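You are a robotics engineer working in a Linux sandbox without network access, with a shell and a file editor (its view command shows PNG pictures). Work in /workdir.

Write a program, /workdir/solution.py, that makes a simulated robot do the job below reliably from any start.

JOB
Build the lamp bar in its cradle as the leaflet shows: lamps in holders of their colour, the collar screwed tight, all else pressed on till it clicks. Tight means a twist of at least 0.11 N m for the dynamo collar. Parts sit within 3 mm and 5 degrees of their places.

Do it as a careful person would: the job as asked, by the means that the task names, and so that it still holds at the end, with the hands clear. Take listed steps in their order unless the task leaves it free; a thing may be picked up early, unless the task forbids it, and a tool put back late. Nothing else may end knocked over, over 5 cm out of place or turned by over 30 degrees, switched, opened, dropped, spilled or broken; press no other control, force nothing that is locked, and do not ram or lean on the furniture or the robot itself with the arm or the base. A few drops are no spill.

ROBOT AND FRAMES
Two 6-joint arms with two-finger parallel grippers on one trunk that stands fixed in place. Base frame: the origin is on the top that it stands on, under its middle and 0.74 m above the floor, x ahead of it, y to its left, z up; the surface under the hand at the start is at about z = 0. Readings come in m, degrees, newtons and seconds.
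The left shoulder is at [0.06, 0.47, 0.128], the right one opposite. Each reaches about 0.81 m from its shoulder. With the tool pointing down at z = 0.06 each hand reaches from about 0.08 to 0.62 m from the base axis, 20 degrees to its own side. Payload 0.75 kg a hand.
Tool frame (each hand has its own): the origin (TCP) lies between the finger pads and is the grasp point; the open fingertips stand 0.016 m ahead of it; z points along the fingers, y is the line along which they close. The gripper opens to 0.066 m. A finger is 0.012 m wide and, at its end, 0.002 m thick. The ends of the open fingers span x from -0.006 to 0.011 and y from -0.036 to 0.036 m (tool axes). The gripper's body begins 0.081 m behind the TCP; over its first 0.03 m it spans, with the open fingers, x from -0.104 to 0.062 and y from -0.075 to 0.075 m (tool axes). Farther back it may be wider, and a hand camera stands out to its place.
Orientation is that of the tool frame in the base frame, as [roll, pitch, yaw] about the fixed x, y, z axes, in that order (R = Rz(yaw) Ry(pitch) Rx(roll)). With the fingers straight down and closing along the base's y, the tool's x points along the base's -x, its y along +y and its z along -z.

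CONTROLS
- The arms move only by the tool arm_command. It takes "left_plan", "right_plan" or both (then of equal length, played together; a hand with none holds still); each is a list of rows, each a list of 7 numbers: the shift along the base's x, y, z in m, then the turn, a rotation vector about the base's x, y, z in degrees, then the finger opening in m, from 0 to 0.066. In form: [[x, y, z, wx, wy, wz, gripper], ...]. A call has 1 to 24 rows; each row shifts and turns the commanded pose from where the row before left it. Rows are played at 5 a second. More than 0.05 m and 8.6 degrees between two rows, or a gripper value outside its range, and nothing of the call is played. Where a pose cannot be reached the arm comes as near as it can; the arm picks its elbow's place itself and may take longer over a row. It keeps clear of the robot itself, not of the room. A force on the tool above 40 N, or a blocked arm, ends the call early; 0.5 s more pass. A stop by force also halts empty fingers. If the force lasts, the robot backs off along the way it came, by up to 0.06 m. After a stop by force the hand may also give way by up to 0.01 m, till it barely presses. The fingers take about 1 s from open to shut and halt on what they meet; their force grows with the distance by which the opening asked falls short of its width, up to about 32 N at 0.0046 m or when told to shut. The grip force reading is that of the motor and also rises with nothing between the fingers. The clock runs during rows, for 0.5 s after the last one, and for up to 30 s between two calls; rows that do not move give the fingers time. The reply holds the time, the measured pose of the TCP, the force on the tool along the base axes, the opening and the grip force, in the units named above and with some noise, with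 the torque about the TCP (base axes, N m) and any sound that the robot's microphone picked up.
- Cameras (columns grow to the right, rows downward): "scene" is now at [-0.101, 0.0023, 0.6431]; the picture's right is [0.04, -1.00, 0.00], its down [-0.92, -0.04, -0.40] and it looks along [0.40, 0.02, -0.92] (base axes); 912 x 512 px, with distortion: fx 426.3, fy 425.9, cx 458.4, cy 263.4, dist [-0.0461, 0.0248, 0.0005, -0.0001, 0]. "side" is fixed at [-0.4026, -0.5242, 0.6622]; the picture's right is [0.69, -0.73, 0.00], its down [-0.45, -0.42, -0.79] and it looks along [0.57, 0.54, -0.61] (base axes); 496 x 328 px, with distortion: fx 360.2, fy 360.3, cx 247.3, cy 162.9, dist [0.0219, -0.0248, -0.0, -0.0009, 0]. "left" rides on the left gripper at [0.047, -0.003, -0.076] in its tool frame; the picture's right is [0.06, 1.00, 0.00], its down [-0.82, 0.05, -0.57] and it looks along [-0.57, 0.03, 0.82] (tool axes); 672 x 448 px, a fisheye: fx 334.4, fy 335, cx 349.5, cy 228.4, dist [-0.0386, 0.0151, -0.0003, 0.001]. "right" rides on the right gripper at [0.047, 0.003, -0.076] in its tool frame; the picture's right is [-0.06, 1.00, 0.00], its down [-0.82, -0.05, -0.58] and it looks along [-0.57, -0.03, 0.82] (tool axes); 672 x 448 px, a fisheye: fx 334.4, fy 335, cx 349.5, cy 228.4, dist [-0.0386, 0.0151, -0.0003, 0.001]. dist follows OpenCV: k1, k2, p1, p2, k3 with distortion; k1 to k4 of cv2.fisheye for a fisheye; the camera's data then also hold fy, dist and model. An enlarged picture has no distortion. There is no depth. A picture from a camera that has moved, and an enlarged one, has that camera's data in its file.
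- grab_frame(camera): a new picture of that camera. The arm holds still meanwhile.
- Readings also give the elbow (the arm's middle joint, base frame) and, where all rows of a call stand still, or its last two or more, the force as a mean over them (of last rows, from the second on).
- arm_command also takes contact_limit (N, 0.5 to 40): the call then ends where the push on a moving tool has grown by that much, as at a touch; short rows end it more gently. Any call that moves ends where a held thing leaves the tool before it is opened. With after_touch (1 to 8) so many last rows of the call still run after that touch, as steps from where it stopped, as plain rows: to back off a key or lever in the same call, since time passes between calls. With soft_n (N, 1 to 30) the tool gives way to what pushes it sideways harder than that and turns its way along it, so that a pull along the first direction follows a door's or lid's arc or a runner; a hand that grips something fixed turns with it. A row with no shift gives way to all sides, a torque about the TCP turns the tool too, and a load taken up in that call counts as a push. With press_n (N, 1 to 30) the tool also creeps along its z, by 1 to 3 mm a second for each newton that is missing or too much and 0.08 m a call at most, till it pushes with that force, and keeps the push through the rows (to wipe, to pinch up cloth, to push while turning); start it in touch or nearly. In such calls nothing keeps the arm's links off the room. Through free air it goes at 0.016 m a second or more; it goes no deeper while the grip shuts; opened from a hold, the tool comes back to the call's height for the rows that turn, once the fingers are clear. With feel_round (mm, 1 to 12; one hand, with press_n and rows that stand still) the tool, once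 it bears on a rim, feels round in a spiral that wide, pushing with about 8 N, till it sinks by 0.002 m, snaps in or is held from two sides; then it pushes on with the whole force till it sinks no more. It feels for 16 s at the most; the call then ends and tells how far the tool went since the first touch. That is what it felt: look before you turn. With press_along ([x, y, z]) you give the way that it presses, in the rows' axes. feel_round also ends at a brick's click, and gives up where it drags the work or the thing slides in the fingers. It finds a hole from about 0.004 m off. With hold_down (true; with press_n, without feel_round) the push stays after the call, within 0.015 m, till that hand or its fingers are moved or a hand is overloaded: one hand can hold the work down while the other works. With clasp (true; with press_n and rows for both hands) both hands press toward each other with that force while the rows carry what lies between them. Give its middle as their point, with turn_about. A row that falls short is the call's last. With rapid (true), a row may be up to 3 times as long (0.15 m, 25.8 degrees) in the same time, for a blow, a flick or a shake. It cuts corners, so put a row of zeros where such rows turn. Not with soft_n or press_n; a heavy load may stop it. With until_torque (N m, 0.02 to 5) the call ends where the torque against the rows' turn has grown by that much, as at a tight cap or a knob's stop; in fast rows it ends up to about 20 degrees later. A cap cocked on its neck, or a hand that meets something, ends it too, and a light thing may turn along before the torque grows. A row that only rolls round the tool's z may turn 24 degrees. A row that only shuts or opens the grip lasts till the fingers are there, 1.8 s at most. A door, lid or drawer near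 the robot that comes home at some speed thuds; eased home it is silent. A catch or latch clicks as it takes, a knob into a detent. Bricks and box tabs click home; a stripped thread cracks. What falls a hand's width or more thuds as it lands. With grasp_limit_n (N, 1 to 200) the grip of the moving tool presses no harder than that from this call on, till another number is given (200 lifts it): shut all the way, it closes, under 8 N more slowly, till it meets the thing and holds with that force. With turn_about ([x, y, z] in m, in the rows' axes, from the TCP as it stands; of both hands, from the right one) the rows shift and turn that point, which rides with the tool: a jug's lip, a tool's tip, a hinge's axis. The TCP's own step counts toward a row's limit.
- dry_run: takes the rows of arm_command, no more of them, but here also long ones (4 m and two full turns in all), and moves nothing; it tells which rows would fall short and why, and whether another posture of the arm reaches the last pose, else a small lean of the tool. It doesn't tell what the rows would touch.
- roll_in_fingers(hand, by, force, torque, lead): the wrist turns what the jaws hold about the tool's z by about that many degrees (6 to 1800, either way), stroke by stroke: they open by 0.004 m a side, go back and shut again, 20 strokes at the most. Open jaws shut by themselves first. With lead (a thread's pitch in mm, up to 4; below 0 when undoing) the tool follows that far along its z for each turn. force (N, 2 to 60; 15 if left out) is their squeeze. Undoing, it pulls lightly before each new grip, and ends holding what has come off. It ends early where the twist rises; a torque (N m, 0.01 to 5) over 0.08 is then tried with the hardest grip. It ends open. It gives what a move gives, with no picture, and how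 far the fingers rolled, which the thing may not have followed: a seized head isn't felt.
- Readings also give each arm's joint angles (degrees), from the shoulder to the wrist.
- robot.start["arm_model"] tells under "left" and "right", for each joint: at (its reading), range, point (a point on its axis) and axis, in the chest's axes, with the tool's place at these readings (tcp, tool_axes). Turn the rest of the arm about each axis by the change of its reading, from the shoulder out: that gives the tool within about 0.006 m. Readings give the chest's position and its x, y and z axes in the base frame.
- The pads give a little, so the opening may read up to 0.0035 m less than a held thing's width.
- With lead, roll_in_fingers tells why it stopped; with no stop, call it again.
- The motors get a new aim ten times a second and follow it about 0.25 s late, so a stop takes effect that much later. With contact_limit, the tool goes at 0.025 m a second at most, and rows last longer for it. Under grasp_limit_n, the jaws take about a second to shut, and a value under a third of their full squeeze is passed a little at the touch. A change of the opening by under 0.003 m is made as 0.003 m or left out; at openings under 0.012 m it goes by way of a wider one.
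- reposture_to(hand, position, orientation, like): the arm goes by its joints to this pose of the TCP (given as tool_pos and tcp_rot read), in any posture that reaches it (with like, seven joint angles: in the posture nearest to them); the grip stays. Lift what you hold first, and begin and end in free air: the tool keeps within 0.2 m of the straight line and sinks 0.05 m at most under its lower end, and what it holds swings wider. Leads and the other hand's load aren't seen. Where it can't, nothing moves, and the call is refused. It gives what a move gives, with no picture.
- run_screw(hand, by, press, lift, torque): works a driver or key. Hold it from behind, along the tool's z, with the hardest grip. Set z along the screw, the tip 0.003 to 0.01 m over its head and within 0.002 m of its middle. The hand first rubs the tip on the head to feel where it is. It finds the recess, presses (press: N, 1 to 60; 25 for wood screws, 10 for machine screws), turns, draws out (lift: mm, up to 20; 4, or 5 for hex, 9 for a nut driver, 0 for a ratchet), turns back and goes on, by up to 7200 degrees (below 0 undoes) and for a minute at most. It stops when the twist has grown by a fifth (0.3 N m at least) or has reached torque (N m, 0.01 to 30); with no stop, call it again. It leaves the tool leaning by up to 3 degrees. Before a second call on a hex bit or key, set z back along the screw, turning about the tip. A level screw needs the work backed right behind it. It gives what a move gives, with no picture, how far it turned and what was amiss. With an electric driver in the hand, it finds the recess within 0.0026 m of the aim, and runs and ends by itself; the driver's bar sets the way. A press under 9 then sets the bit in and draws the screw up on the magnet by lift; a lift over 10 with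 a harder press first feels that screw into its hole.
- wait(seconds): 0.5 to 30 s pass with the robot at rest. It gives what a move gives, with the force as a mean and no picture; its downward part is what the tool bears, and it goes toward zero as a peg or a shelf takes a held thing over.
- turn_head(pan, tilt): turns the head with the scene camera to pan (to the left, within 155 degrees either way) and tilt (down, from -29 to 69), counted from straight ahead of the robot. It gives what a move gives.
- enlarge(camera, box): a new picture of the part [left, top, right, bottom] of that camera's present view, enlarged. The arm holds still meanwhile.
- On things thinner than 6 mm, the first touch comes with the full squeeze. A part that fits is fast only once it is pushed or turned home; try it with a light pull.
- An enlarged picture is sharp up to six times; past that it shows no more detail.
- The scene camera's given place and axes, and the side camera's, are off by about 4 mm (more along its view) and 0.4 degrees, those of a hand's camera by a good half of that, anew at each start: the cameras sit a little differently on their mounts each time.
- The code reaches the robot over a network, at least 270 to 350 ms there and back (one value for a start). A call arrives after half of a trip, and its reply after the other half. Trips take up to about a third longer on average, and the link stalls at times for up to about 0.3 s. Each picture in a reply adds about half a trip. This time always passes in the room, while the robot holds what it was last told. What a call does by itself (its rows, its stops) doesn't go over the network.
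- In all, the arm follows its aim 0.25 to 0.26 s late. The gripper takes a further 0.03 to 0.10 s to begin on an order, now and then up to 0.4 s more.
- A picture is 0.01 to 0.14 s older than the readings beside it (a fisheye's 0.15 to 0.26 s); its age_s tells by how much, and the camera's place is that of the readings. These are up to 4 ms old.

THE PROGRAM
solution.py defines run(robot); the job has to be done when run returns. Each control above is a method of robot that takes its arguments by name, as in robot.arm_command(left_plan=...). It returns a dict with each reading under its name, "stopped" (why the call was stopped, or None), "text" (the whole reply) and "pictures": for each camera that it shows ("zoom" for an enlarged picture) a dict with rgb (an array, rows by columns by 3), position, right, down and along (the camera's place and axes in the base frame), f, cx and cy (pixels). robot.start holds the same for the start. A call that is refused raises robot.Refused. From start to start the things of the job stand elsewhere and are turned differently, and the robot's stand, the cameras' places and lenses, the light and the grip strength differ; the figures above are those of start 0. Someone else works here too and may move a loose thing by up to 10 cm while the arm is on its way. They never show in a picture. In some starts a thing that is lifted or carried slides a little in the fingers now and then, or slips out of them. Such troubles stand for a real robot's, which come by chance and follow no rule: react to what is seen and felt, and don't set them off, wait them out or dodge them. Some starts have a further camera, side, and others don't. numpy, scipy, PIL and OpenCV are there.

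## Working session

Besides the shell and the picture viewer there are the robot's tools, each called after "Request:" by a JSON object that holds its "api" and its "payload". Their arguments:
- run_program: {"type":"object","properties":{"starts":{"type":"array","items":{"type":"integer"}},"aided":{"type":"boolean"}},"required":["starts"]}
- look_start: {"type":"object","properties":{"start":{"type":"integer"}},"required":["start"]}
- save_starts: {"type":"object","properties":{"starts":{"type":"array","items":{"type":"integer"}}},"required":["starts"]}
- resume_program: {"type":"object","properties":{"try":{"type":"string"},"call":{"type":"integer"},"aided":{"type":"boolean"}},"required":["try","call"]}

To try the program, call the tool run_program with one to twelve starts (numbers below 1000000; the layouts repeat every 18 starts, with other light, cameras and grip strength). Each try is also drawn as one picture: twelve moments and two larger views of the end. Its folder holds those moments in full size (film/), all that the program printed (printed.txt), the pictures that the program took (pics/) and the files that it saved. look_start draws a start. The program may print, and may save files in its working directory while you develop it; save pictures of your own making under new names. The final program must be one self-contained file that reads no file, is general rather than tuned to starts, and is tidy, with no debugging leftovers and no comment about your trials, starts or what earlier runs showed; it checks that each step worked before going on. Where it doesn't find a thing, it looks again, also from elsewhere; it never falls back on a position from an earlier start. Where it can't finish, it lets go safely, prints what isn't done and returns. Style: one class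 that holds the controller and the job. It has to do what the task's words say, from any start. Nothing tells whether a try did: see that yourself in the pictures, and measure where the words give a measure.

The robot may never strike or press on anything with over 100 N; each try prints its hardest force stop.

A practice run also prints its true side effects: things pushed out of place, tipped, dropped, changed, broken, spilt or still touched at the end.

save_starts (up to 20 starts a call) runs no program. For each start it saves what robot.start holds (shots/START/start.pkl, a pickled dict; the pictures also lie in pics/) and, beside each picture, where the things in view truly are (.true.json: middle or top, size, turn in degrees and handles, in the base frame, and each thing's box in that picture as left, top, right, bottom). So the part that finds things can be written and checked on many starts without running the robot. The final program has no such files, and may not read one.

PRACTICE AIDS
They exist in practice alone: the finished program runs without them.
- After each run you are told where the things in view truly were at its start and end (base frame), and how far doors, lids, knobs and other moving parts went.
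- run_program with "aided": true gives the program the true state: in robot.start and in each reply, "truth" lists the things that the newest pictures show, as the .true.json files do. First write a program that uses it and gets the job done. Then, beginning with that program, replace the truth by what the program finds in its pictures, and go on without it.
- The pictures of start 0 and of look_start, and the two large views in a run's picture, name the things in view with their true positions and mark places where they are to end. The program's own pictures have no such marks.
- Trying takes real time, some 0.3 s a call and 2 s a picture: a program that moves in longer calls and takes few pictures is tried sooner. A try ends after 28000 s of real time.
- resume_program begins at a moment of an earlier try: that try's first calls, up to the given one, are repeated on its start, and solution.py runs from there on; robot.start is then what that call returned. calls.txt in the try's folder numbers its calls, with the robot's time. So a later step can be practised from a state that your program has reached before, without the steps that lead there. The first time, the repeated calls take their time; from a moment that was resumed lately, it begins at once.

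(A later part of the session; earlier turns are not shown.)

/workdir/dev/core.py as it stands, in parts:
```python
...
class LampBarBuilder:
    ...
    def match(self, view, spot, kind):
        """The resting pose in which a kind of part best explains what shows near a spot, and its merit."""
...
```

```bash
cd /workdir/dev; cat p2_shapes.py; cat build.sh final.py; sh build.sh; python final.py /tmp/solution_fallback.py; wc /tmp/solution_fallback.py
```

```text
# ---------------------------------------------------------------- shapes


def signed_gap(*beyond):
    """The distance to a solid (negative inside) from how far points lie beyond each pair of its faces."""
    return np.sqrt(sum(np.maximum(b, 0) ** 2 for b in beyond)) + np.minimum(np.max(beyond, 0), 0)


def lathe(colour, profile, x=0, y=0, weight=1.0):
    """A solid of revolution about z; the profile runs as (radius, z) from its bottom to its top."""
    profile, centre = np.array(profile, float) * MM, np.array([x, y, 0]) * MM
    steps = np.diff(profile, axis=0)
    normals = unit(np.stack([steps[:, 1], -steps[:, 0]], -1))
    ring = circle(int(np.clip(profile[:, 0].max() / (0.35 * MM), 8, 32)))
    skin, sides, rims = [], [], []
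    for start, step, normal in zip(profile, steps, normals):
        count = int(norm(step) / (1.5 * MM)) + 1
        for radius, z in start + np.outer((np.arange(count) + 0.5) / count, step):
            sides.append((radius, z, *normal))
            area = np.full((len(ring), 1), radius * norm(step) / count)
            skin.append(np.hstack([centre + radius * ring + z * EZ, normal[0] * ring + normal[1] * EZ, area]))
    for (radius, z), lower, upper in zip(profile[1:], normals, normals[1:]):
        rims.append(np.hstack([centre + radius * ring + z * EZ, np.cross(EZ, ring),
                               lower[0] * ring + lower[1] * EZ, upper[0] * ring + upper[1] * EZ]))
    heights = profile[1:-1, 1] + np.arange(len(profile) - 2) * 1e-9

    def gap(points):
        z = points[..., 2]
        out = np.hypot(points[..., 0] - centre[0], points[..., 1] - centre[1]) - np.interp(z, heights, profile[1:-1, 0])
        return signed_gap(out, np.maximum(profile[0, 1] - z, z - profile[-1, 1]))

    return SimpleNamespace(colour=colour, weight=weight, centre=centre, skin=np.vstack(skin), gap=gap,
                           sides=np.array(sides), rims=np.vstack(rims))


def rod(colour, radius, bottom, top, **more):
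    return lathe(colour, [(0, bottom), (radius, bottom), (radius, top), (0, top)], **more)


def block(colour, half_x, half_y, bottom, top, x=0, y=0, spacing=1.5, weight=1.0):
    half = np.array([half_x, half_y, (top - bottom) / 2]) * MM
    centre = np.array([x, y, (top + bottom) / 2]) * MM
    counts = (2 * half / (spacing * MM)).astype(int) + 1
    ticks = [np.outer((np.arange(n) + 0.5) / n * 2 - 1, axis) * half for n, axis in zip(counts, np.eye(3))]
    skin, rims = [], []
    for k in range(3):
        first, second = np.eye(3)[k - 1], np.eye(3)[k - 2]
        face = (ticks[k - 1][:, None] + ticks[k - 2]).reshape(-1, 3)
        for a in (1, -1):
            normal = a * np.eye(3)[k]
            skin.append(np.hstack([centre + face + normal * half, np.tile([*normal, MM ** 2], (len(face), 1))]))
            for b in (1, -1):
                faces = np.tile(np.concatenate([np.eye(3)[k], a * first, b * second]), (counts[k], 1))
                rims.append(np.hstack([centre + ticks[k] + (a * first + b * second) * half, faces]))
    return SimpleNamespace(colour=colour, weight=weight, centre=centre, skin=np.vstack(skin), sides=np.zeros((0, 4)),
                           gap=lambda points: signed_gap(*np.moveaxis(abs(points - centre) - half, -1, 0)),
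                           rims=np.vstack(rims))


def blade(heading):
    """One twisted blade of the propeller, spanned between its high and its low edge; beneath it counts as solid."""
    stations = np.array([8, 25.1, 50.2, 68.2, 75.3]) * MM
    edges = np.array([[[3.6, 9.6, 12, 10.75, 6.5], [12, 13.3, 11.9, 10.3, 9.45]],
                      [[-3.6, -9.1, -9.1, -5, 0.5], [4.8, 3.4, 4.75, 6.2, 7.85]]]) * MM
    axes = turned(EZ, heading)[:3, :3]

    def chord(radius):
        radius = np.clip(radius, stations[0], stations[-1])
        return [np.stack([radius, *[np.interp(radius, stations, row) for row in edge]], -1) @ axes.T for edge in edges]

    def gap(points):
        high, low = chord(points @ axes[:, 0])
        flat = (high - low) * [1, 1, 0]
        off = points - low - np.clip(dot(points - low, flat) / dot(flat, flat), 0, 1)[..., None] * (high - low)
        return signed_gap(norm(off[..., :2]) - 0.4 * MM, np.maximum(off[..., 2] - 0.4 * MM, -points[..., 2]))

    high, low = chord(np.linspace(11.5, 74.5, 28) * MM)
    across, area = unit(high - low), norm(high - low)[:, None] * MM / 2
    face = np.cross(axes[:, 0], across)
    skin = [np.hstack([low + share * (high - low), side * face, area]) for share in (0.2, 0.5, 0.8) for side in (1, -1)]
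    skin += [np.hstack([high, across, area / 3]), np.hstack([low, -across, area / 3])]
    rims = [np.hstack([edge, unit(np.gradient(edge, axis=0)), face, -face]) for edge in (high, low)]
    return SimpleNamespace(colour="pale", weight=0.5, centre=np.zeros(3), skin=np.vstack(skin), sides=np.zeros((0, 4)),
                           gap=gap, rims=np.vstack(rims))


def placed(solid, shift):
    """A copy of a solid, shifted."""
    copy = SimpleNamespace(**vars(solid))
    copy.centre, copy.gap = solid.centre + shift, lambda points: solid.gap(points - shift)
    copy.skin, copy.rims = solid.skin + np.pad(shift, (0, 4)), solid.rims + np.pad(shift, (0, 9))
    return copy


def shrunk(thing, by):
    return SimpleNamespace(hull=thing.hull, gap=lambda points: thing.gap(points) + by)


def shape(*solids, creases=True):
    """Solids joined into one thing, with a sample of its skin to compare with the colours in a picture."""
    chance, spots = np.random.default_rng(0), []
    for solid in solids:
        covered = np.any([other.gap(solid.skin[:, :3] + 0.5 * MM * solid.skin[:, 3:6]) < 0
                          for other in solids if other is not solid], 0)
        share = solid.skin[:, 6] * np.where(covered, 1e-6, 1)
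        count = int(30 + 130 * min(solid.weight, 1))
        picks = np.searchsorted(np.cumsum(share) / share.sum(), (np.arange(count) + chance.random(count)) / count)
        spots.append(solid.skin[picks, :6])
    skin = np.vstack([np.vstack([solid.skin[:, :3], solid.rims[:, :3]]) for solid in solids])
    hull, middle = skin[ConvexHull(skin).vertices], np.average(solids[0].skin[:, :3], 0, solids[0].skin[:, 6])
    return SimpleNamespace(solids=solids, spots=spots, creases=creases, hull=hull, middle=middle,
                           radius=norm(hull - middle).max(), cloud=np.vstack([hull, np.vstack(spots)[:, :3]]),
                           gap=lambda points: np.min([solid.gap(points) for solid in solids], 0))


def outline(thing, eye):
    """Points and directions of the edges that show from an eye, all in the thing's own frame."""
    points, tangents, trust = [], [], []
    for solid in thing.solids:
        spot, along, first, second = np.split(solid.rims, 4, axis=1)
        sharp = thing.creases & (dot(first, second) < 0.3)
        first, second = dot(first, eye - spot) > 0, dot(second, eye - spot) > 0
        shows = (first != second) | (first & second & sharp)
        points.append(spot[shows])
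        tangents.append(along[shows])
        trust.append(np.where(first != second, 1, 0.5)[shows])
        radius, z, outward, upward = solid.sides[solid.sides[:, 2] > 0.05].T
        sight = eye - solid.centre
        cosine = (radius - upward * (sight[2] - z) / outward) / norm(sight[:2])
        shows = abs(cosine) < 1
        for side in (1, -1):
            angle = np.arctan2(sight[1], sight[0]) + side * np.arccos(cosine[shows])
            ray = np.stack([np.cos(angle), np.sin(angle), 0 * angle], -1)
            spot = solid.centre + radius[shows, None] * ray + z[shows, None] * EZ
            points.append(spot)
            tangents.append(unit(np.cross(outward[shows, None] * ray + upward[shows, None] * EZ, eye - spot)))
            trust.append(np.ones(len(spot)))
    points, tangents, trust = np.vstack(points), np.vstack(tangents), np.concatenate(trust)
    way = points[:, None] + unit(eye - points)[:, None] * (np.geomspace(0.6, 60, 20) * MM)[:, None]
    shows = np.min([solid.gap(way).min(1) for solid in thing.solids if solid.colour != "glass"], 0) > -0.2 * MM
    return points[shows], tangents[shows], trust[shows]


BOARD_Z, HOLDER_Z, BOSS_Z = 22, 29.8, 32
HOLDERS = [(85, "yellow"), (125, "green"), (165, "red"), (-85, "yellow"), (-125, "green"), (-165, "red")]
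FITTINGS = [rod(colour, 8.85, BOARD_Z, HOLDER_Z, y=y, weight=0.15) for y, colour in HOLDERS]
FITTINGS.append(rod("pale", 14.7, BOARD_Z, BOSS_Z, weight=0.15))
BOARD = block("board", 20.8, 185, 12, BOARD_Z, spacing=8)
# The board is loose in its cradle. It lies level, or else with a long side or an end caught on the rim.
BOARD_POSES = [np.eye(4)] + [
    frame(edge - side * back, side * angle * DEG * axis) @ frame(-edge) for side in (1, -1)
    for edge, back, axis, angle in [(np.array([side * 20.8, 0, 7.8]) * MM, 3 * MM * EX, EY, 15),
                                    (np.array([0, side * 185, 7.8]) * MM, MM * EY, -EX, 1.7)]]
FURNITURE = {
    "bar": shape(block("wood", 36.8, 199, 0, 7.8, spacing=14), BOARD, *FITTINGS,
                 *[block("wood", 5.5, 69.6, 7.8, 18.6, x=x, spacing=12) for x in (27.2, -27.2)],
                 *[block("wood", 15.2, 5.7, 7.8, 18.3, y=y, spacing=12) for y in (191.3, -191.3)], creases=False),
    "lamp rack": shape(block("wood", 50, 130, 0, 6, spacing=12), block("wood", 14, 126, 6, 18, x=-28, spacing=12),
                       *[rod("dark", 4.05, 17.9, 18, x=-28, y=42 * k - 105) for k in range(6)], creases=False),
    "plug rack": shape(block("wood", 35, 110, 0, 6, spacing=12), block("wood", 18, 45, 6, 16, y=60, spacing=12),
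                       creases=False)}
SOCKETS = shape(*FITTINGS)
LEAFLET, LEAFLET_LEAN = shape(block("pale", 1, 210, 0, 300, spacing=12), creases=False), turned(EY, 30 * DEG)
# The table's corners, from the bar. Walls stand behind it and to its left, another workplace to its right.
TABLE, NEIGHBOUR_HEIGHT = np.array([(0.45, 0.6, 0), (0.45, -0.6, 0), (-0.31, -0.6, 0), (-0.31, 0.6, 0)]), 0.33
TRUNK = shape(rod("dark", 54, 0, 45), block("dark", 33, 30, 45, 105, spacing=20),
              *[rod("dark", 28, z, z + 50, x=25 - 0.3 * z) for z in range(105, 500, 50)])
ARM_FOOT = shape(rod("dark", 113, 0, 22), rod("dark", 90, 22, 130), rod("dark", 62, 130, 150),
                 block("dark", 60, 55, 0, 80, x=-140, spacing=20))

BLADES = [blade(heading * DEG) for heading in (60, 180, 300)]
PARTS = {
    "dynamo": shape(rod("metal", 12, 5, 30), rod("dark", 12, 0, 5, weight=0.25),
                    rod("brass", 4.5, 30, 34, weight=0.1), rod("metal", 2, 34, 62, weight=0.35),
                    *[rod("brass", 1.6, -8.5, 0, y=y, weight=0.1) for y in (6, -6)]),
    "collar": shape(lathe("orange", [(0, 0), (19.3, 0), (19.3, 41), (19, 43), (0, 43)]),
                    rod("dark", 6.2, 43, 43.05, weight=0.2), rod("dark", 14, -0.05, 0, weight=0.2)),
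    "blinker": shape(block("blue", 6.65, 8.9, 0.1, 21.9),
                     *[rod("brass", 1.4, -4.7, 0, y=y, weight=0.15) for y in (4.5, -4.5)]),
    "lens": shape(lathe("glass", [(0, 8), (11.9, 8), (11.9, 26), (10, 30.5), (5.5, 33.5), (0, 34)]),
                  rod("white", 12.3, 0, 8, weight=0.6), rod("glass", 9.5, -0.05, 8.05, weight=0)),
    "propeller": shape(rod("pale", 9, 0, 16), rod("dark", 2.6, 16, 16.05, weight=0.02), *BLADES),
    "cap": shape(lathe("red", [(0, 0), (9, 0), (9, 9), (7.95, 14.3), (6.3, 18), (3.5, 21.6), (0, 23.6)])),
    **{colour + " lamp": shape(lathe(colour, [(0, 0), (7.03, 0), (7.03, 13), (5.9, 16.55), (3, 18.7), (0, 18.9)]),
                               lathe("metal", [(0, -11), (2.4, -11), (3.25, -10), (3.25, 0), (0, 0)], weight=0.3))
       for colour in ("red", "green", "yellow")}}
KIT = {kind: 6 if kind == "lens" else 2 if "lamp" in kind else 1 for kind in PARTS}
# How each part may come to rest: its axis' angle from upright and its roll about that axis, in degrees,
# and what is taken off the merit of such a pose for being unlikely.
RESTS = {**dict.fromkeys(PARTS, [(90, 0, 0), (0, 0, -0.12)]), "dynamo": [(90, 0, 0)], "propeller": [(0, 0, 0)],
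         "blinker": [(90, 0, 0), (90, 90, 0), (180, 0, -0.1)], "collar": [(0, 0, 0), (90, 0, -0.1), (180, 0, -0.1)]}
STANDING = ("collar", "propeller")
# Where along its axis each part may be pinched, and how wide it is there.
PINCH = {**dict.fromkeys(PARTS, (0, 13, 14)), "dynamo": (0, 30, 24), "collar": (20, 43, 38), "blinker": (0, 21, 18),
         "lens": (6, 25, 24), "propeller": (2, 16, 18), "cap": (0, 11, 18)}
# How much worse each part's hold is measured when the hand's camera sees it from the top, not from the side.
TOP_VIEW_COST = {**dict.fromkeys(PARTS, 1.2), "lens": 0.6, "dynamo": 0.3, "collar": 0, "propeller": 0.3}
# The turns about its axis in which a part fits its place, where not every one does.
FITTING_TURNS = {"dynamo": (0, 180), "blinker": (0, 180), "propeller": (0, 120, 240)}
# The leaflet's steps: each part's place along the bar and the height at which it seats.
STEPS = [[("dynamo", 0, 32.5)], [("collar", 0, 23.5)], [("blinker", -50, BOARD_Z)],
         [(colour + " lamp", y, HOLDER_Z) for y, colour in HOLDERS], [("lens", y, BOARD_Z) for y, _ in HOLDERS],
         [("propeller", 0, 68.5)], [("cap", 0, 85)]]
# The heights above its seat at which a part is lined up, each a little short of something it has to get past.
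STAGES = {**dict.fromkeys(PARTS, [14]), "dynamo": [11.5], "collar": [74, 55, 44, 30, 16], "blinker": [8],
          "lens": [30, 11], "propeller": [29], "cap": [13]}
# How far above its seat a part that has found its way in may still resist.
CATCH = {**dict.fromkeys(PARTS, 7), "dynamo": 6, "collar": 10, "blinker": 2.7, "lens": 5, "propeller": 24, "cap": 5}
# Offsets at which a seat is tried, along the hand camera's line of sight and across it.
SEARCH = [(0, 0), (0, 0), (1.8, 0), (-1.8, 0), (0, 1.4), (0, -1.4)]
cd /workdir/dev; cat p[0-9]_*.py > core.py
"""Writes the self-contained program: core.py without its trace calls."""
import ast,sys
src=open('/workdir/dev/core.py').read(); L=src.split('\n'); drop=set()
for n in ast.walk(ast.parse(src)):
    if isinstance(n,ast.Expr) and 'self.trace(' in ast.unparse(n): drop|=set(range(n.lineno-1,n.end_lineno))
    if isinstance(n,ast.FunctionDef) and n.name=='trace': drop|=set(range(n.lineno-2,n.end_lineno))
out='\n'.join(l for i,l in enumerate(L) if i not in drop); compile(out,'s','exec')
assert 'trace' not in out
open(sys.argv[1],'w').write(out)
for i,l in enumerate(out.split('\n')):
    if len(l)>120: print('long',i+1,len(l),l.strip()[:70])
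  2047  13566 110705 /tmp/solution_fallback.py
```

View /workdir/start0/pics/000_scene.png

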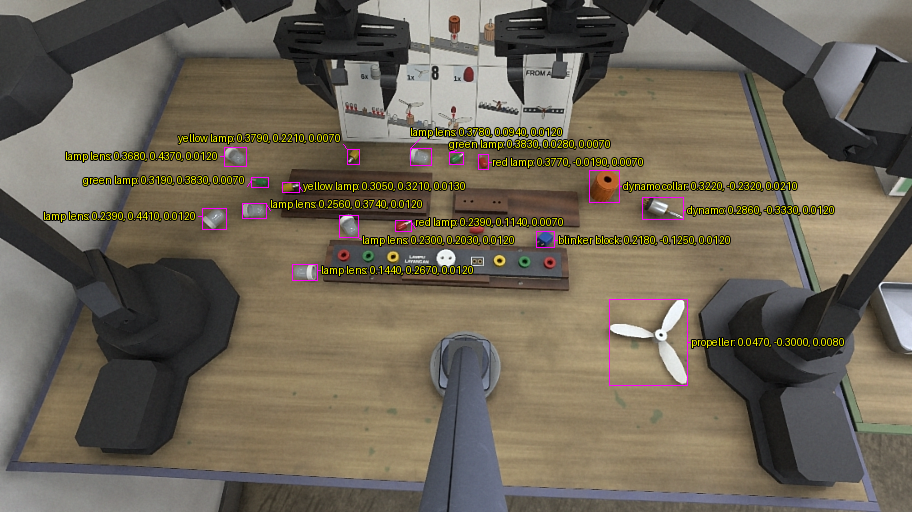

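```bash
cd /workdir/runs/040_start16; ls; ls film | head -20; awk '/CHECKPOINT s16/,/ZZZ/' trace.txt | cut -c1-200 | tail -70
```

```text
calls.txt
film
film.png
log.pkl
pics
printed.txt
s00.ck
s01.ck
s02.ck
s03.ck
s04.ck
s05.ck
s06.ck
s07.ck
s08.ck
s09.ck
s10.ck
s11.ck
s12.ck
s13.ck
s14.ck
s15.ck
s16.ck
solution.py
t0.png
t1.png
t2.png
t3.png
trace.txt
v
00_0s.png
01_33s.png
02_80s.png
03_111s.png
04_183s.png
05_260s.png
06_565s.png
07_709s.png
08_975s.png
09_1142s.png
10_1334s.png
11_1537s.png
CHECKPOINT s16 662
  cpu 241
  1466 == cap [395.3 -66.4   9. ] right 2.821 lean 60 cam top 16  False
  #113 sight right cap [-1.6  0.6  0.5  0.   0.   1.2] 1.89
  1484 lower 12.0 [ 0.1 -0.6  0.1] [ 0.6 -0.1  1.7]
  1485 down [ 0.8  0.1 -1.1] [1.4 0.6 2.8]
  1487 shut 16.7 [ 1.2  0.3 -1.5]
  1489 bring 0.456 [ 94.4  23.1 104.1 -72.5  61.7 -61. ]
  #114 seat [-1.02  0.57 -0.04 -0.46  0.21  0.28] 0.64
  #115 seat [-0.34  0.67 -0.16 -0.01 -0.    0.21] 0.29
  #116 hold right cap [-1.  -0.6  1.  -0.2  0.9  0. ] [-0.08  0.31  0.  ]
  1494 try 0 0 [ 1.   0.3 -0. ]
  1499 lower 13.0 [ 0.8  0.3 -0.5] [-1.8  1.4  2.2]
  1500 bear 1 94.209 [ 0.  -0.6 -1.8 -0.1  0.1  0.1] [-0.8 -0.1  1.2] 16.7 
  1501 bear 1 89.282 [ 0.4 -0.3 -0.9 -0.2 -0.1  0.1] [ 0.4 -1.5  1.9] 16.7 
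  1502 bear 1 86.096 [ 0.3  0.3  0.8 -0.  -0.1  0. ] [-2.2 -1.1  4.6] 16.7 
  1503 bear 1 86.019 [ 0.2  0.3  3.1  0.1 -0.2 -0. ] [-1.6 -4.6  8. ] 16.7 
  1504 bear 7 85.751 [ 0.2  0.2  2.8  0.2 -0.5 -0. ] [-1.4 -5.2 15.4] 16.7 
  1505 bear 12 85.751 [ 0.2  0.2  2.8  0.2 -0.5 -0. ] [-1.3 -4.1 15.1] 16.7 
  1506 bear 17 85.851 [ 0.3  0.3  2.9  0.2 -0.5 -0. ] [-2.2 -5.2 15.2] 16.7 
  1510 ease 14.3 11.3
  1512 bear 7 96.528 [ 1.5 -2.2  4.3  0.6 -0.3 -0.6] [-2.1 -8.9  6.5] 13.8  pop snap
  1513 bear 12 96.54 [ 1.7 -2.1  4.   0.6 -0.4 -1.1] [ -1.9 -15.    9.8] 13.8  pop snap
  1514 bear 17 96.424 [ 1.5 -2.2  3.9  0.4 -0.7 -0.8] [-3.7 -6.7 16.1] 13.8  pop snap
  1515 bear 23 96.292 [ 1.3 -2.1  3.9  0.3 -0.9 -0.6] [-3.2 -6.8 16.2] 13.8  pop snap
  1516 bear 29 96.185 [ 1.2 -2.2  3.9  0.3 -0.9 -0.6] [-2.3 -7.  17.3] 13.8  pop snap
  1517 bear 32 96.105 [ 1.2 -2.1  3.9  0.3 -0.9 -0.6] [-3.1 -8.3 16.4] 13.8  pop snap
  1519 bear 31 95.983 [ 1.1 -2.   3.9 -0.5  2.1 -0.5] [-2.1 -7.2 17. ] 13.8  pop snap
  1521 bear 31 95.487 [ 1.1 -2.5  3.5  0.1  3.5 -1.4] [ -2.9 -11.6   9. ] 13.8  pop snap
  1523 bear 31 95.227 [ 0.7 -2.3  3.7 -0.4  1.8 -0.6] [-1.4 -8.  16.7] 13.8  pop snap
  1525 bear 31 94.263 [ 0.8 -2.3  3.  -1.   2.3 -0.9] [-2.4 -6.9 16.5] 13.8  pop snap snap
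  1525 seated [ 6.2  2.2  9.3  2.3  3.7 -1.1]  pop snap snap
The lamp bar is built.
```

```bash
cd /workdir/dev; cat p5_seeing.py
```

```text
    # ------------------------------------------------------------ looking

    def camera_error(self, camera):
        """What turns a camera's pose as it is read into its true one."""
        if camera == "scene":
            return self.scene_error
        read = self.read_pose(camera) @ self.mount[camera]
        return self.tool(camera) @ self.mount[camera] @ nudge(self.errors[camera][12:]) @ inverse(read)

    def camera_now(self, camera):
        """The camera's wide view as it stands now, without a new picture."""
        wide = self.wide[camera]
        if camera in SIDE:
            wide.read = self.read_pose(camera) @ self.mount[camera]
        wide.pose = self.camera_error(camera) @ wide.read
        return wide

    def look(self, camera, target=None, width=0.2, held=False):
        """A new picture; with a target, which may be held, an enlarged one of about that width around it."""
        if target is None:
            view = make_view(self.call("grab_frame", camera=camera)["pictures"][camera])
            self.wide[camera] = view
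        else:
            wide = self.camera_now(camera)
            size = np.array(wide.rgb.shape[1::-1])
            share = np.clip(width / norm(target - wide.pose[:3, 3]) * wide.focal[0] / size[0], 1 / 6, 0.9)
            corner = np.clip(pixels(wide, target) - share * size / 2, 0, size * (1 - share))
            box = [int(value) for value in (*corner, *(corner + share * size))]
            view = make_view(self.call("enlarge", camera=camera, box=box)["pictures"]["zoom"])
        view.camera, view.pose = camera, self.camera_error(camera) @ view.read
        distance = view.pose[2, 3] / max(-view.pose[2, 2], 0.5) if target is None else norm(target - view.pose[:3, 3])
        self.mask_robot(view, distance if held else np.inf)
        if camera not in self.table_hue:
            self.table_hue[camera] = self.learn_table_hue(view)
        view.grain = view.focal[0] / distance * MM
        view.slack = 2 * MM * (view.pose[:3, 2] if target is None else unit(target - view.pose[:3, 3]))
        view.maps = colour_maps(view, self.table_hue[camera], view.grain)
        view.soft = cv2.GaussianBlur(view.smooth, (0, 0), 0.3 * view.grain)
        if view.grain > 5:
            view.blur = view.grain / 5
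            view.smooth = cv2.GaussianBlur(view.smooth, (0, 0), 0.6 * view.blur)
        return view

    def mask_robot(self, view, within):
        """Marks what is hidden by as much of the robot as is within a distance from the camera."""
        for hand in SIDE:
            tool, margin = self.tool(hand), 0.012 if view.camera == hand else 0.002
            pieces = [carry(tool, piece_points(piece, 5 * MM))
                      for piece in hand_pieces(self.reply[hand + "_gripper_width"])[5 if view.camera == hand else 0:]]
            if view.camera != hand:
                elbow, wrist, _ = arm_links(hand, self.joints(hand) + self.errors[hand][:6])
                ball = 0.035 * np.vstack([circle(8), EZ, -EZ])
                pieces += [np.vstack([start + ball, elbow + ball]) for start in (SHOULDER[hand], wrist)]
            for points in pieces:
                cover(view.free, view, points[norm(points - view.pose[:3, 3]) < within], margin * view.focal[0])
        for thing, pose in self.robot_body():
            hide(view.free, view, thing, pose, within=within)

    def without_held(self, view):
        """A copy of a view in which what the held part hides is marked, too."""
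        view = SimpleNamespace(**{**vars(view), "free": view.free.copy()})
        if self.held:
            hide(view.free, view, PARTS[self.held.kind], self.held_pose(), 3 * view.grain)
        return view

    @staticmethod
    def robot_body():
        return [(TRUNK, np.eye(4))] + [(ARM_FOOT, frame(SHOULDER[hand] * [1, 1, 0])) for hand in SIDE]

    def learn_table_hue(self, view):
        spots = pixels(view, floor_grid(0.01)[15:-15, 20:-20])
        tones = lookup(log_colours(cv2.blur(view.rgb, (3, 3))), spots)[lookup(view.free, spots) > 0.99]
        hue = self.table_hue.get("scene", np.median(tones[:, :2], 0))
        for reach in 0.14, 0.1, 0.08, 0.08:
            hue = np.median(np.vstack([hue, tones[norm(tones[:, :2] - hue) < reach, :2]]), 0)
        return hue

    # ------------------------------------------------------------ the workplace

    def find_bar(self, view):
        """The bar's pose, roughly, from the row of its coloured holders."""
        grid = floor_grid(2 * MM) + HOLDER_Z * MM * EZ
        spots = pixels(view, grid)
        plan = {name: cv2.blur(lookup(view.maps[name] * view.free, spots), (5, 5))
                for name in ("red", "green", "yellow", "pale")}
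        options = []
        for heading in np.arange(-45, 46) * DEG:
            score = sum(np.roll(plan[colour], np.int32(np.round([y * np.sin(heading) / 2, -y * np.cos(heading) / 2])),
                                (0, 1)) for y, colour in HOLDERS + [(0, "pale")])
            score = cv2.blur(score, (3, 3))
            options.append((score.max(), heading, *grid.reshape(-1, 3)[score.argmax(), :2]))
        score, heading, x, y = max(options)
        if score < 3:
            raise Trouble("the bar is not to be seen")
        return frame((x, y, 0), heading * EZ)

    def find_racks(self, view):
        """The racks' poses, roughly, from the dark wood beside the cradle."""
        grid = floor_grid(4 * MM) + 6 * MM * EZ
        wood = view.maps["wood"] * view.free
        cover(wood, view, carry(self.furniture["bar"], FURNITURE["bar"].hull), 2)
        patch = np.stack(np.meshgrid(*[np.arange(-40, 41) * 4 * MM] * 2, [3 * MM], indexing="ij"), -1)[:, :, 0]
        for name in "lamp rack", "plug rack":
            plan, options = lookup(wood, pixels(view, grid)), []
            for heading in np.arange(-90, 90, 3) * DEG:
                gap = FURNITURE[name].solids[0].gap(carry(turned(EZ, -heading), patch))
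                score = cv2.filter2D(plan, -1, np.float32((gap < 0) - 0.5 * (gap > 0) * (gap < 0.012)))
                options.append((score.max(), heading, *grid.reshape(-1, 3)[score.argmax(), :2]))
            _, heading, x, y = max(options)
            self.furniture[name] = frame((x, y, 0), heading * EZ)
            cover(wood, view, carry(self.furniture[name], FURNITURE[name].hull), 1)

    def find_leaflet(self, view):
        """The leaflet's pose from where its foot ends the table's hue."""
        def poses(steps):
            return self.furniture["bar"] @ frame(0.25 * EX) @ flat_steps(steps) @ LEAFLET_LEAN

        def merit(steps):
            shows = [lookup(view.maps["table"], pixels(view, carry(poses(steps), points))).mean(-1)
                     for points in (border * [1, 1 + 2 * reach, 1] - reach * 0.42 * EZ for reach in (0.01, 0.03))]
            hidden = lookup(view.maps["table"], pixels(view, carry(poses(steps), border * [1, 0.98, 1] + 0.004 * EZ)))
            return np.mean(shows, 0) - hidden.mean(-1)

        border = np.vstack([np.linspace(-0.21 * EY, 0.21 * EY, 30)]
                           + [np.linspace(0 * EZ, 0.1 * EZ, 12) + side * 0.21 * EY for side in (1, -1)])
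        self.leaflet = poses(best_guess(merit, (0.02, 0.02, 4 * DEG), first=3000)[0])

    def fit_furniture(self, views, with_camera):
        """Lays the outlines of the racks, and with the camera's own error also the bar's, on the pictures."""
        names = list(FURNITURE)

        def sightings(numbers):
            error = moved(self.wide["scene"].pose, numbers[:6]) @ inverse(self.wide["scene"].pose)
            return [(view, inverse(error @ view.pose) @ self.furniture[name] @ flat_steps(steps), FURNITURE[name])
                    for view in views for name, steps in zip(names, numbers[6:].reshape(-1, 3))]

        spread = np.array([4 * MM, 4 * MM, 7 * MM] + [0.4 * DEG] * 3 + [10 * MM, 10 * MM, 3 * DEG] * 3)
        spread[:9] *= 1 if with_camera else 1e-4
        numbers = fit_edges(sightings, spread, (12, 9, 6, 4, 3, 2))[0]
        for name, steps in zip(names, numbers[6:].reshape(-1, 3)):
            self.furniture[name] = self.furniture[name] @ flat_steps(steps)
        error = moved(self.wide["scene"].pose, numbers[:6]) @ inverse(self.wide["scene"].pose)
        self.scene_error = error @ self.scene_error
        for view in views + [self.wide["scene"]]:
            view.pose = self.scene_error @ view.read

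    def map_workplace(self):
        """Finds the racks and the leaflet; at first also the bar, and calibrates the head's camera on them."""
        view, first = self.look("scene"), not self.furniture
        if first:
            self.furniture["bar"] = self.find_bar(view)
        self.find_racks(view)
        self.fit_furniture([self.look("scene", (self.furniture["bar"] @ [x, y, 0, 1])[:3], 0.36)
                            for x in (0.0, 0.13) for y in (0.16, -0.12)], with_camera=first)
        self.find_leaflet(view)

    # ------------------------------------------------------------ calibrating the arms

    def locate_camera(self, hand):
        """Measures a hand camera's true pose on the furniture, and with it learns the arm's errors anew."""
        view, joints = self.look(hand), self.joints(hand)
        for part in self.loose:
            hide(view.free, view, PARTS[part.kind], part.pose, 2)
        doubt = np.array([6 * MM] * 3 + [2.5 * DEG] * 3) / (1 + len(self.fixes[hand])) ** 0.7
        bar = self.furniture["bar"]
        rough = best_guess(lambda steps: likeness(view, SOCKETS, view.pose @ inverse(view.pose @ nudge(steps)) @ bar),
                           doubt, first=2000)[0]

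        def sightings(steps):
            return [(view, inverse(view.pose @ nudge(steps)) @ pose, FURNITURE[name])
                    for name, pose in self.furniture.items()]

        steps, information, share = fit_edges(sightings, 3 * doubt, (8, 6, 4, 3, 2, 2), rough)
        self.trace("camera", steps / ([MM] * 3 + [DEG] * 3), share)
        if share < 0.3:
            return
        scatter = np.linalg.inv(information) + np.diag([0.25 * MM] * 3 + [0.06 * DEG] * 3) ** 2
        slack = inverse(tool_pose(hand, joints)) @ self.read_pose(hand)
        self.fixes[hand].append((joints, slack, view.pose @ nudge(steps), np.linalg.cholesky(np.linalg.inv(scatter)).T))
        self.learn_errors(hand)

    def learn_errors(self, hand):
        joints, slack, seen, weights = map(np.array, zip(*self.fixes[hand]))

        def misses(scaled):
            errors = scaled * self.ARM_SPREAD
            camera = self.true_pose(hand, joints, errors) @ slack @ self.mount[hand] @ nudge(errors[12:])
            return np.append(weights @ difference(np.eye(4), inverse(seen) @ camera)[..., None], scaled)

        fit = least_squares(misses, self.errors[hand] / self.ARM_SPREAD, loss="soft_l1", f_scale=2.5)
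        self.errors[hand] = fit.x * self.ARM_SPREAD

    def calibrate_arm(self, hand):
        """Looks at the furniture from postures that differ in every joint."""
        side = -SIDE[hand]
        for x, y, z, heading, lean, roll in CALIBRATION_POSES:
            place = (self.furniture["bar"] @ [x, side * y, z, 1])[:3]
            tool = leaning(place, bearing(SHOULDER[hand] - place) + side * heading * DEG, lean * DEG, side * roll * DEG)
            joints = self.postures(hand, tool)[0]
            if joint_room(joints) > 2 * DEG and self.clearance(hand, joints[None], 0.066, self.surroundings()) > 0.02:
                with suppress(Trouble):
                    self.travel(hand, joints)
                    self.locate_camera(hand)
        self.park(hand)
        if len(self.fixes[hand]) < 4:
            raise Trouble(f"the {hand} arm could not be calibrated")

    # ------------------------------------------------------------ finding the parts

    def fixtures(self):
        return [(FURNITURE[name], pose) for name, pose in self.furniture.items()]

    def come_to_rest(self, thing, pose, eye):
        """Slides a pose along the line of sight till the thing rests on the table or the furniture."""
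        sight = unit(eye - middle_of(thing, pose))
        poses = shifted(pose, np.outer(np.arange(-0.02, 0.045, 0.5 * MM), sight))
        points = carry(poses, thing.cloud)
        clear = (self.gaps(points, self.fixtures()).min(1) > -1.2 * MM) & (points[..., 2].min(1) > -0.25 * MM)
        return poses[np.argmax(clear)] if clear.any() else pose

    def may_lean(self, thing, pose):
        """Whether a thing lies so near to an edge of the furniture that it may be propped up on it."""
        feet = (carry(pose, thing.cloud) * [1, 1, 0])[::3, None] + 4 * MM * circle(6)
        heights = np.arange(3, 30, 3) * MM
        solid = self.gaps(feet.reshape(-1, 1, 3) + heights[:, None] * EZ, self.fixtures()) < 0
        return bool(np.ptp(solid.sum(1)) > 0)

    def rest_doubts(self, kind, pose, shift, turn):
        """The ways in which a resting part's pose may be off."""
        axis, leans = pose[:3, 2], self.may_lean(PARTS[kind], pose)
        if abs(axis[2]) > 0.7:
            turns = [turn * axis] * (kind in FITTING_TURNS) + [7 * DEG * EX, 7 * DEG * EY] * leans
        else:
            roll = 45 * DEG * (kind == "dynamo") + 18 * DEG * (kind == "blinker" and leans)
            turns = [turn * EZ, (9 if leans else 0.3) * DEG * unit(np.cross(EZ, axis)), roll * axis]
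        return doubts(np.diag([shift, shift, shift * (0.8 if leans else 0.4)]), [way for way in turns if way.any()])

    def refit(self, view, kind, pose, shift, tries):
        """A resting part's pose, near a given one, as a view shows it, and its merit."""
        for _ in range(1 + self.may_lean(PARTS[kind], pose)):
            pose, merit = locate([view], PARTS[kind], pose, self.rest_doubts(kind, pose, shift, 8 * DEG), tries)
        return pose, merit

    def match(self, view, spot, kind):
        """The resting pose in which a kind of part best explains what shows near a spot, and its merit."""
        thing, eye = PARTS[kind], view.pose[:3, 3]
        options = []
        for tilt, roll, odds in RESTS[kind]:
            rest = turned(EY, tilt * DEG) @ turned(EZ, roll * DEG) @ frame(-thing.middle)
            height = -carry(rest, thing.hull)[:, 2].min()
            place = spot + (eye - spot) * (height - spot[2]) / (eye[2] - spot[2])
            for heading in np.arange(4 if 45 < tilt < 135 else 1) * 90 * DEG:
                def poses(steps):
                    return frame(place) @ flat_steps(steps + [0, 0, heading]) @ rest

                steps, merit = best_guess(lambda steps: likeness(view, thing, poses(steps)),
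                                          (5 * MM, 5 * MM, 30 * DEG), first=150, rounds=3)
                options.append((merit + odds, odds, poses(steps)))
        options.sort(key=lambda option: -option[0])
        results = []
        for merit, odds, pose in options[:4]:
            if merit > options[0][0] - 0.2:
                pose, merit = self.refit(view, kind, self.come_to_rest(thing, pose, eye), 1.5 * MM, 300)
                results.append((merit + odds, self.come_to_rest(thing, pose, eye)))
        return max(results, key=lambda result: result[0])

    def unexplained(self, view):
        """For each colour, where it shows on the table though nothing known is there."""
        open_ = np.zeros_like(view.free)
        edge = 0.96 * np.linspace(TABLE, np.roll(TABLE, 1, 0), 20).reshape(-1, 3)
        cover(open_, view, carry(self.furniture["bar"], edge), value=1)
        open_ *= view.free
        cover(open_, view, carry(self.leaflet, LEAFLET.hull), 2 * view.grain)
        hide(open_, view, SOCKETS, self.furniture["bar"], 2.5 * view.grain)
        for part in self.loose + self.fitted:
            hide(open_, view, PARTS[part.kind], part.pose, 2.5 * view.grain)
        off_board = np.ones_like(open_)
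        cover(off_board, view, carry(self.furniture["bar"], BOARD.rims[:, :3]), 3 * view.grain)
        shown = {**view.maps, "grey": view.maps["grey"] * np.maximum(off_board, view.maps["white"] > 0.8)}
        return {colour: np.uint8(shown[colour] * open_ > 0.5) for colour in KINDS_BY_COLOUR}

    def survey(self, camera="scene", least=1.15):
        """Brings the list of loose parts up to date: drops those that are gone and identifies new ones."""
        view = self.look(camera)
        self.loose = [part for part in self.loose if not self.is_gone(view, part)]
        closeups, tried = [], np.ones(view.free.shape, np.uint8)
        for _ in range(32):
            masks = self.unexplained(view)
            wanted = [colour for colour, kinds in KINDS_BY_COLOUR.items() if any(map(self.still_needed, kinds))]
            depths = {colour: cv2.distanceTransform(masks[colour] * tried, cv2.DIST_L2, 3) for colour in wanted}
            colour = max(depths, key=lambda name: depths[name].max(), default=None)
            if not colour or depths[colour].max() < max(3.5 * view.grain, 1.5):
                break
            row, column = np.unravel_index(depths[colour].argmax(), tried.shape)
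            labels = cv2.connectedComponents(masks[colour])[1]
            blob = np.argwhere(labels == labels[row, column])[:, ::-1]
            near = blob[norm(blob - [column, row]) < 18 * view.grain]
            options = [(0, None, None, None)]
            for kind in filter(self.still_needed, KINDS_BY_COLOUR[colour]):
                if kind != "propeller" or np.ptp(blob, axis=0).max() > 70 * view.grain:
                    spot = on_level(view, (blob if kind == "propeller" else near).mean(0), 0.012)
                    closeup = self.closeup(camera, closeups, spot, 0.085 if kind == "propeller" else 0.04)
                    options.append((*self.match(closeup, spot, kind), kind, closeup))
            merit, pose, kind, closeup = max(options, key=lambda option: option[0])
            cv2.circle(tried, (int(column), int(row)), int(6 * view.grain), 0, -1)
            kind and self.trace("found", closeup, kind, pose, pose, merit, pose[:3, 3] / MM)
            if merit > least:
                self.loose.append(Part(kind, pose, merit, likeness(view, PARTS[kind], pose)))
            else:
                tried[tuple((blob if np.ptp(blob, axis=0).max() > 170 * view.grain else near).T[::-1])] = 0
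        for kind in KIT:
            ranked = sorted(self.loose_parts(kind), key=lambda part: part.failures * 0.2 - part.merit)
            self.loose = [part for part in self.loose if part not in ranked[self.still_needed(kind):]]

    def look_in_seat(self, kind, seat):
        """The pose and merit of the part that best explains what stands in a seat, at whatever height."""
        view = self.look("scene", seat[:3, 3] + 0.025 * EZ)
        ways = doubts([0.6 * MM * EX, 0.6 * MM * EY, 3 * MM * EZ], [3 * DEG * EX, 3 * DEG * EY])
        pose, merit = max((locate([view], PARTS[kind], shifted(seat, height * MM * EZ), ways)
                           for height in np.arange(1, STAGES[kind][-1], 5)), key=lambda found: found[1])
        self.trace("inseat", view, kind, pose, seat, merit)
        return pose, merit

    def built_up(self, parts):
        """The board with parts on it as one thing, in the bar's frame."""
        return shape(BOARD, *FITTINGS, *[placed(solid, (inverse(self.furniture["bar"]) @ part.pose)[:3, 3])
                                         for part in parts for solid in PARTS[part.kind].solids])

    def board_is_level(self):
        """Whether the board lies in its cradle as it should, rather than caught on the rim or elsewhere."""
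        bar, thing = self.furniture["bar"], self.built_up(self.fitted)
        views = [self.without_held(self.look("scene", self.seat(y, 30)[:3, 3], 0.26)) for y in (100, -100)]
        for view in views:
            view.slack = np.zeros(3)
        ways = doubts([0.4 * MM * EX, 0.6 * MM * EY], [DEG * bar[:3, 1], 0.1 * DEG * EZ])
        shares = [lay_on_edges(views, thing, bar @ pose, ways, (4, 3, 2, 2))[1] for pose in BOARD_POSES]
        self.trace("board", np.array(shares) * 100)
        return shares[0] > 0.22 and max(shares) < 1.15 * shares[0] + 0.02

    def loose_parts(self, kind):
        return [part for part in self.loose if part.kind == kind]

    def still_needed(self, kind):
        return KIT[kind] - sum(part.kind == kind for part in self.fitted)

    def closeup(self, camera, closeups, spot, radius):
        """An enlarged picture that takes in a spot; one of those given, if it does."""
        for view in closeups[-3:]:
            if lookup(np.ones_like(view.free), pixels(view, spot + radius * circle(8))).min() > 0.99:
                return view
        closeups[:] = closeups[-2:] + [self.look(camera, spot, max(0.26 if camera == "scene" else 0, 3.8 * radius))]
        return closeups[-1]

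    @staticmethod
    def is_gone(view, part):
        thing = PARTS[part.kind]
        in_view = lookup(view.free, pixels(view, carry(part.pose, thing.cloud))).mean() > 0.8
        return in_view and likeness(view, thing, part.pose) < part.shows - 0.2

    def search(self, kind):
        """Looks for a kind of part: again from the head, and then with the hands from all over the table."""
        for hand in SIDE:
            self.park(hand)
        self.survey()
        for (x, y), hand in product(LOOKOUTS, SIDE):
            if self.loose_parts(kind):
                return
            place = np.array([x, -SIDE[hand] * y, 0.2])
            with suppress(Trouble):
                tool = leaning(place, bearing(SHOULDER[hand] - place), -12 * DEG, 0)
                self.travel(hand, self.posture(hand, tool, self.PARKED))
                self.survey(hand, 1.0)
            self.park(hand)
        if not self.loose_parts(kind):
            self.survey(least=0.9)
        if not self.loose_parts(kind):
            raise Trouble(f"no {kind} is to be found")
```

```bash
cd /workdir/runs/040_start16; python -c "
from PIL import Image
im=Image.open('film.png'); print(im.size)
im=Image.open('film/11_1537s.png'); print(im.size)
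"; tail -5 calls.txt
```

```text
(1280, 1000)
(640, 400)
694 1526.2 s arm_command
695 1527.6 s arm_command
696 1529.5 s arm_command
697 1535.2 s arm_command
698 1536.6 s arm_command
```

View /workdir/runs/040_start16/film.png

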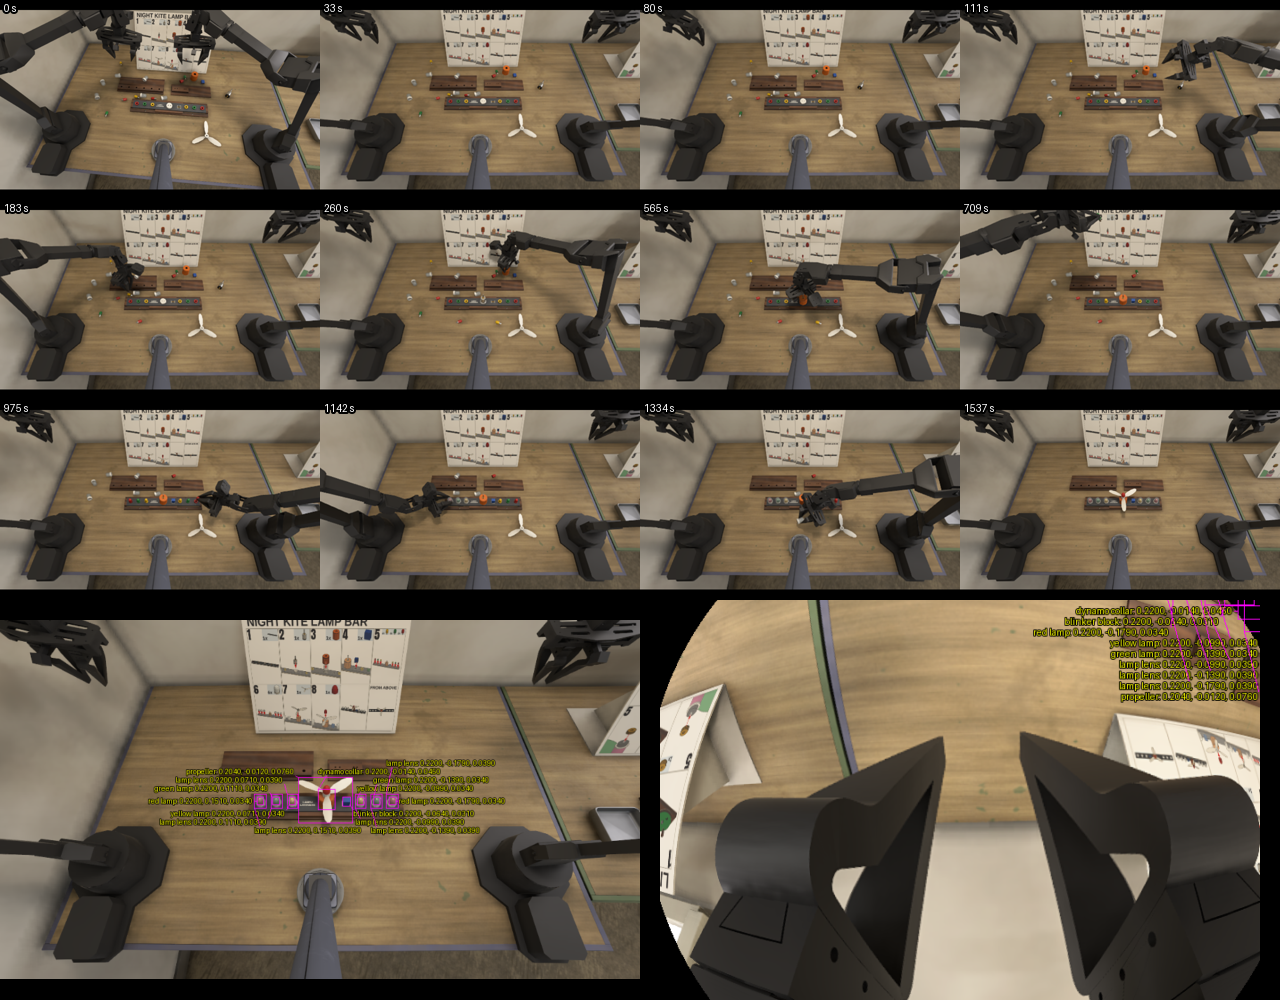

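```bash
cd /workdir/dev; cat an.py | head -40; cat > snaps.py <<'E'
import sys,pickle,glob,re
def load(f):
    L=[]
    with open(f,'rb') as h:
        while 1:
            try: L.append(pickle.load(h))
            except EOFError: return L
import core
for d in sys.argv[1:]:
  for d in sorted(glob.glob('/workdir/runs/'+d+'*')):
    L=load(d+'/log.pkl'); ev=[]; net=0
    for n,k,a,r,ex,note in L:
        m=ex.partition('heard:')[2].split('|')[0].strip()
        if m:
            net+=m.count('snap')-m.count('pop'); ev.append(f"{n}:{(note[2] or '-').split()[-1][:4] if note else '?'}:{m}")
    print(d.split('/')[-1],'net',net,' '.join(e for e in ev if not re.match(r'\d+:(lamp|lens|blin|dyna):snap$',e)))
E
OMP_NUM_THREADS=1 python snaps.py 032 039 040
```

```text
from exp import *
from logs import load
import glob
NAMES={'lens':'lamp lens','collar':'dynamo collar','blinker':'blinker block'}
MID={'dynamo':26.75,'collar':21.5,'blinker':8.6,'lens':17,'propeller':8}
def centre(kind,pose): return (pose@[0,0,MID.get(kind,4)*MM,1])[:3]
class Run:
    def __init__(s,d):
        s.d='/workdir/runs/'+d; s.L={e[0]:e for e in load(s.d+'/log.pkl')}
        ck=sorted(glob.glob(s.d+'/s*.ck')); s.state=pickle.load(open(ck[-1],'rb'))[1]; s.bar=s.state['furniture']['bar']
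        s.b=LampBarBuilder.__new__(LampBarBuilder); s.b.__dict__.update(s.state)
        seen=[t['centre'] for e in s.L.values() for t in e[3].get('truth',[]) if t['name']=='dynamo' and t['tilt']<2 and abs(t['centre'][2]-.06)<.0006]
        s.tb=frame(np.mean(seen,0)*[1,1,0]) if seen else s.bar
        s.g=s.bar@inverse(s.tb)
    def truth(s,n,kind,near):
        T=[t for t in s.L[n][3]['truth'] if t['name']==NAMES.get(kind,kind)]
        if not T: return None,None
        P=carry(s.g,np.array([t['centre'] for t in T])); i=norm(P-near).argmin()
        return (P[i],T[i]) if norm(P[i]-near)<0.03 else (None,None)
    def reply(s,n):
        while 'left_tool_pos' not in s.L[n][3]: n-=1
        return s.L[n][3]
    def tool(s,n,h): s.b.reply=s.reply(n); return s.b.tool(h)
    def views(s,tag):
        for f in sorted(glob.glob(s.d+f'/v/*_{tag}.pkl')):
            d,_,_,_,fur,a=pickle.load(open(f,'rb')); yield f,SimpleNamespace(**d),fur['n'],a
if __name__=='__main__':
  for d in sys.argv[2:]:
    R=Run(d); print(d,'bar',six(R.tb,R.bar))
    for f,v,n,a in R.views(sys.argv[1]):
        k,pose,prior=a[:3]; p,t=R.truth(n,k,centre(k,pose))
        if p is None or k=='propeller': continue
        A=v.pose[:3,:3]; s=unit(p-v.pose[:3,3]); y=R.tool(n,v.camera)[:3,1] if v.camera in SIDE else EY; A=np.array([s,y,np.cross(s,y)])
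        print(f[-13:-4].split('/')[-1],v.camera[0],f'{k:11s}','err(sight,y,x)',(A@(centre(k,pose)-p)*1000).round(1),'prior',(A@(centre(k,prior)-p)*1000).round(1),'tilt %.0f %d'%(np.arccos(pose[2,2])/DEG,t['tilt']),'view %d'%(np.arccos(-s@pose[:3,2])/DEG),np.round(a[3],2))
032_start0 net 14 666:prop:pop 729:prop:snap
032_start3 net 16 597:prop:snap 617:cap:snap
032_start4 net 16 697:prop:snap 723:cap:snap
032_start5 net 16 643:prop:snap 669:cap:snap
039_start10 net 16 704:prop:snap 753:cap:snap
039_start11 net 16 730:prop:snap 781:cap:snap
039_start8 net 16 903:prop:snap 940:cap:snap
039_start9 net 16 664:prop:snap 727:cap:pop 728:cap:snap 732:cap:snap
040_start12 net 16 800:prop:snap 825:cap:snap
040_start13 net 16 659:prop:snap 689:cap:snap
040_start14 net 16 71:dyna:thud 661:prop:pop 665:prop:snap 666:prop:snap 705:cap:pop 708:cap:snap 726:cap:snap
040_start15 net 16 802:prop:snap 825:cap:snap
040_start16 net 15 652:prop:pop 653:prop:snap 659:prop:snap 682:cap:pop 685:cap:snap 694:cap:snap 695:cap:pop
040_start17 net 16 718:prop:snap 741:cap:snap
```

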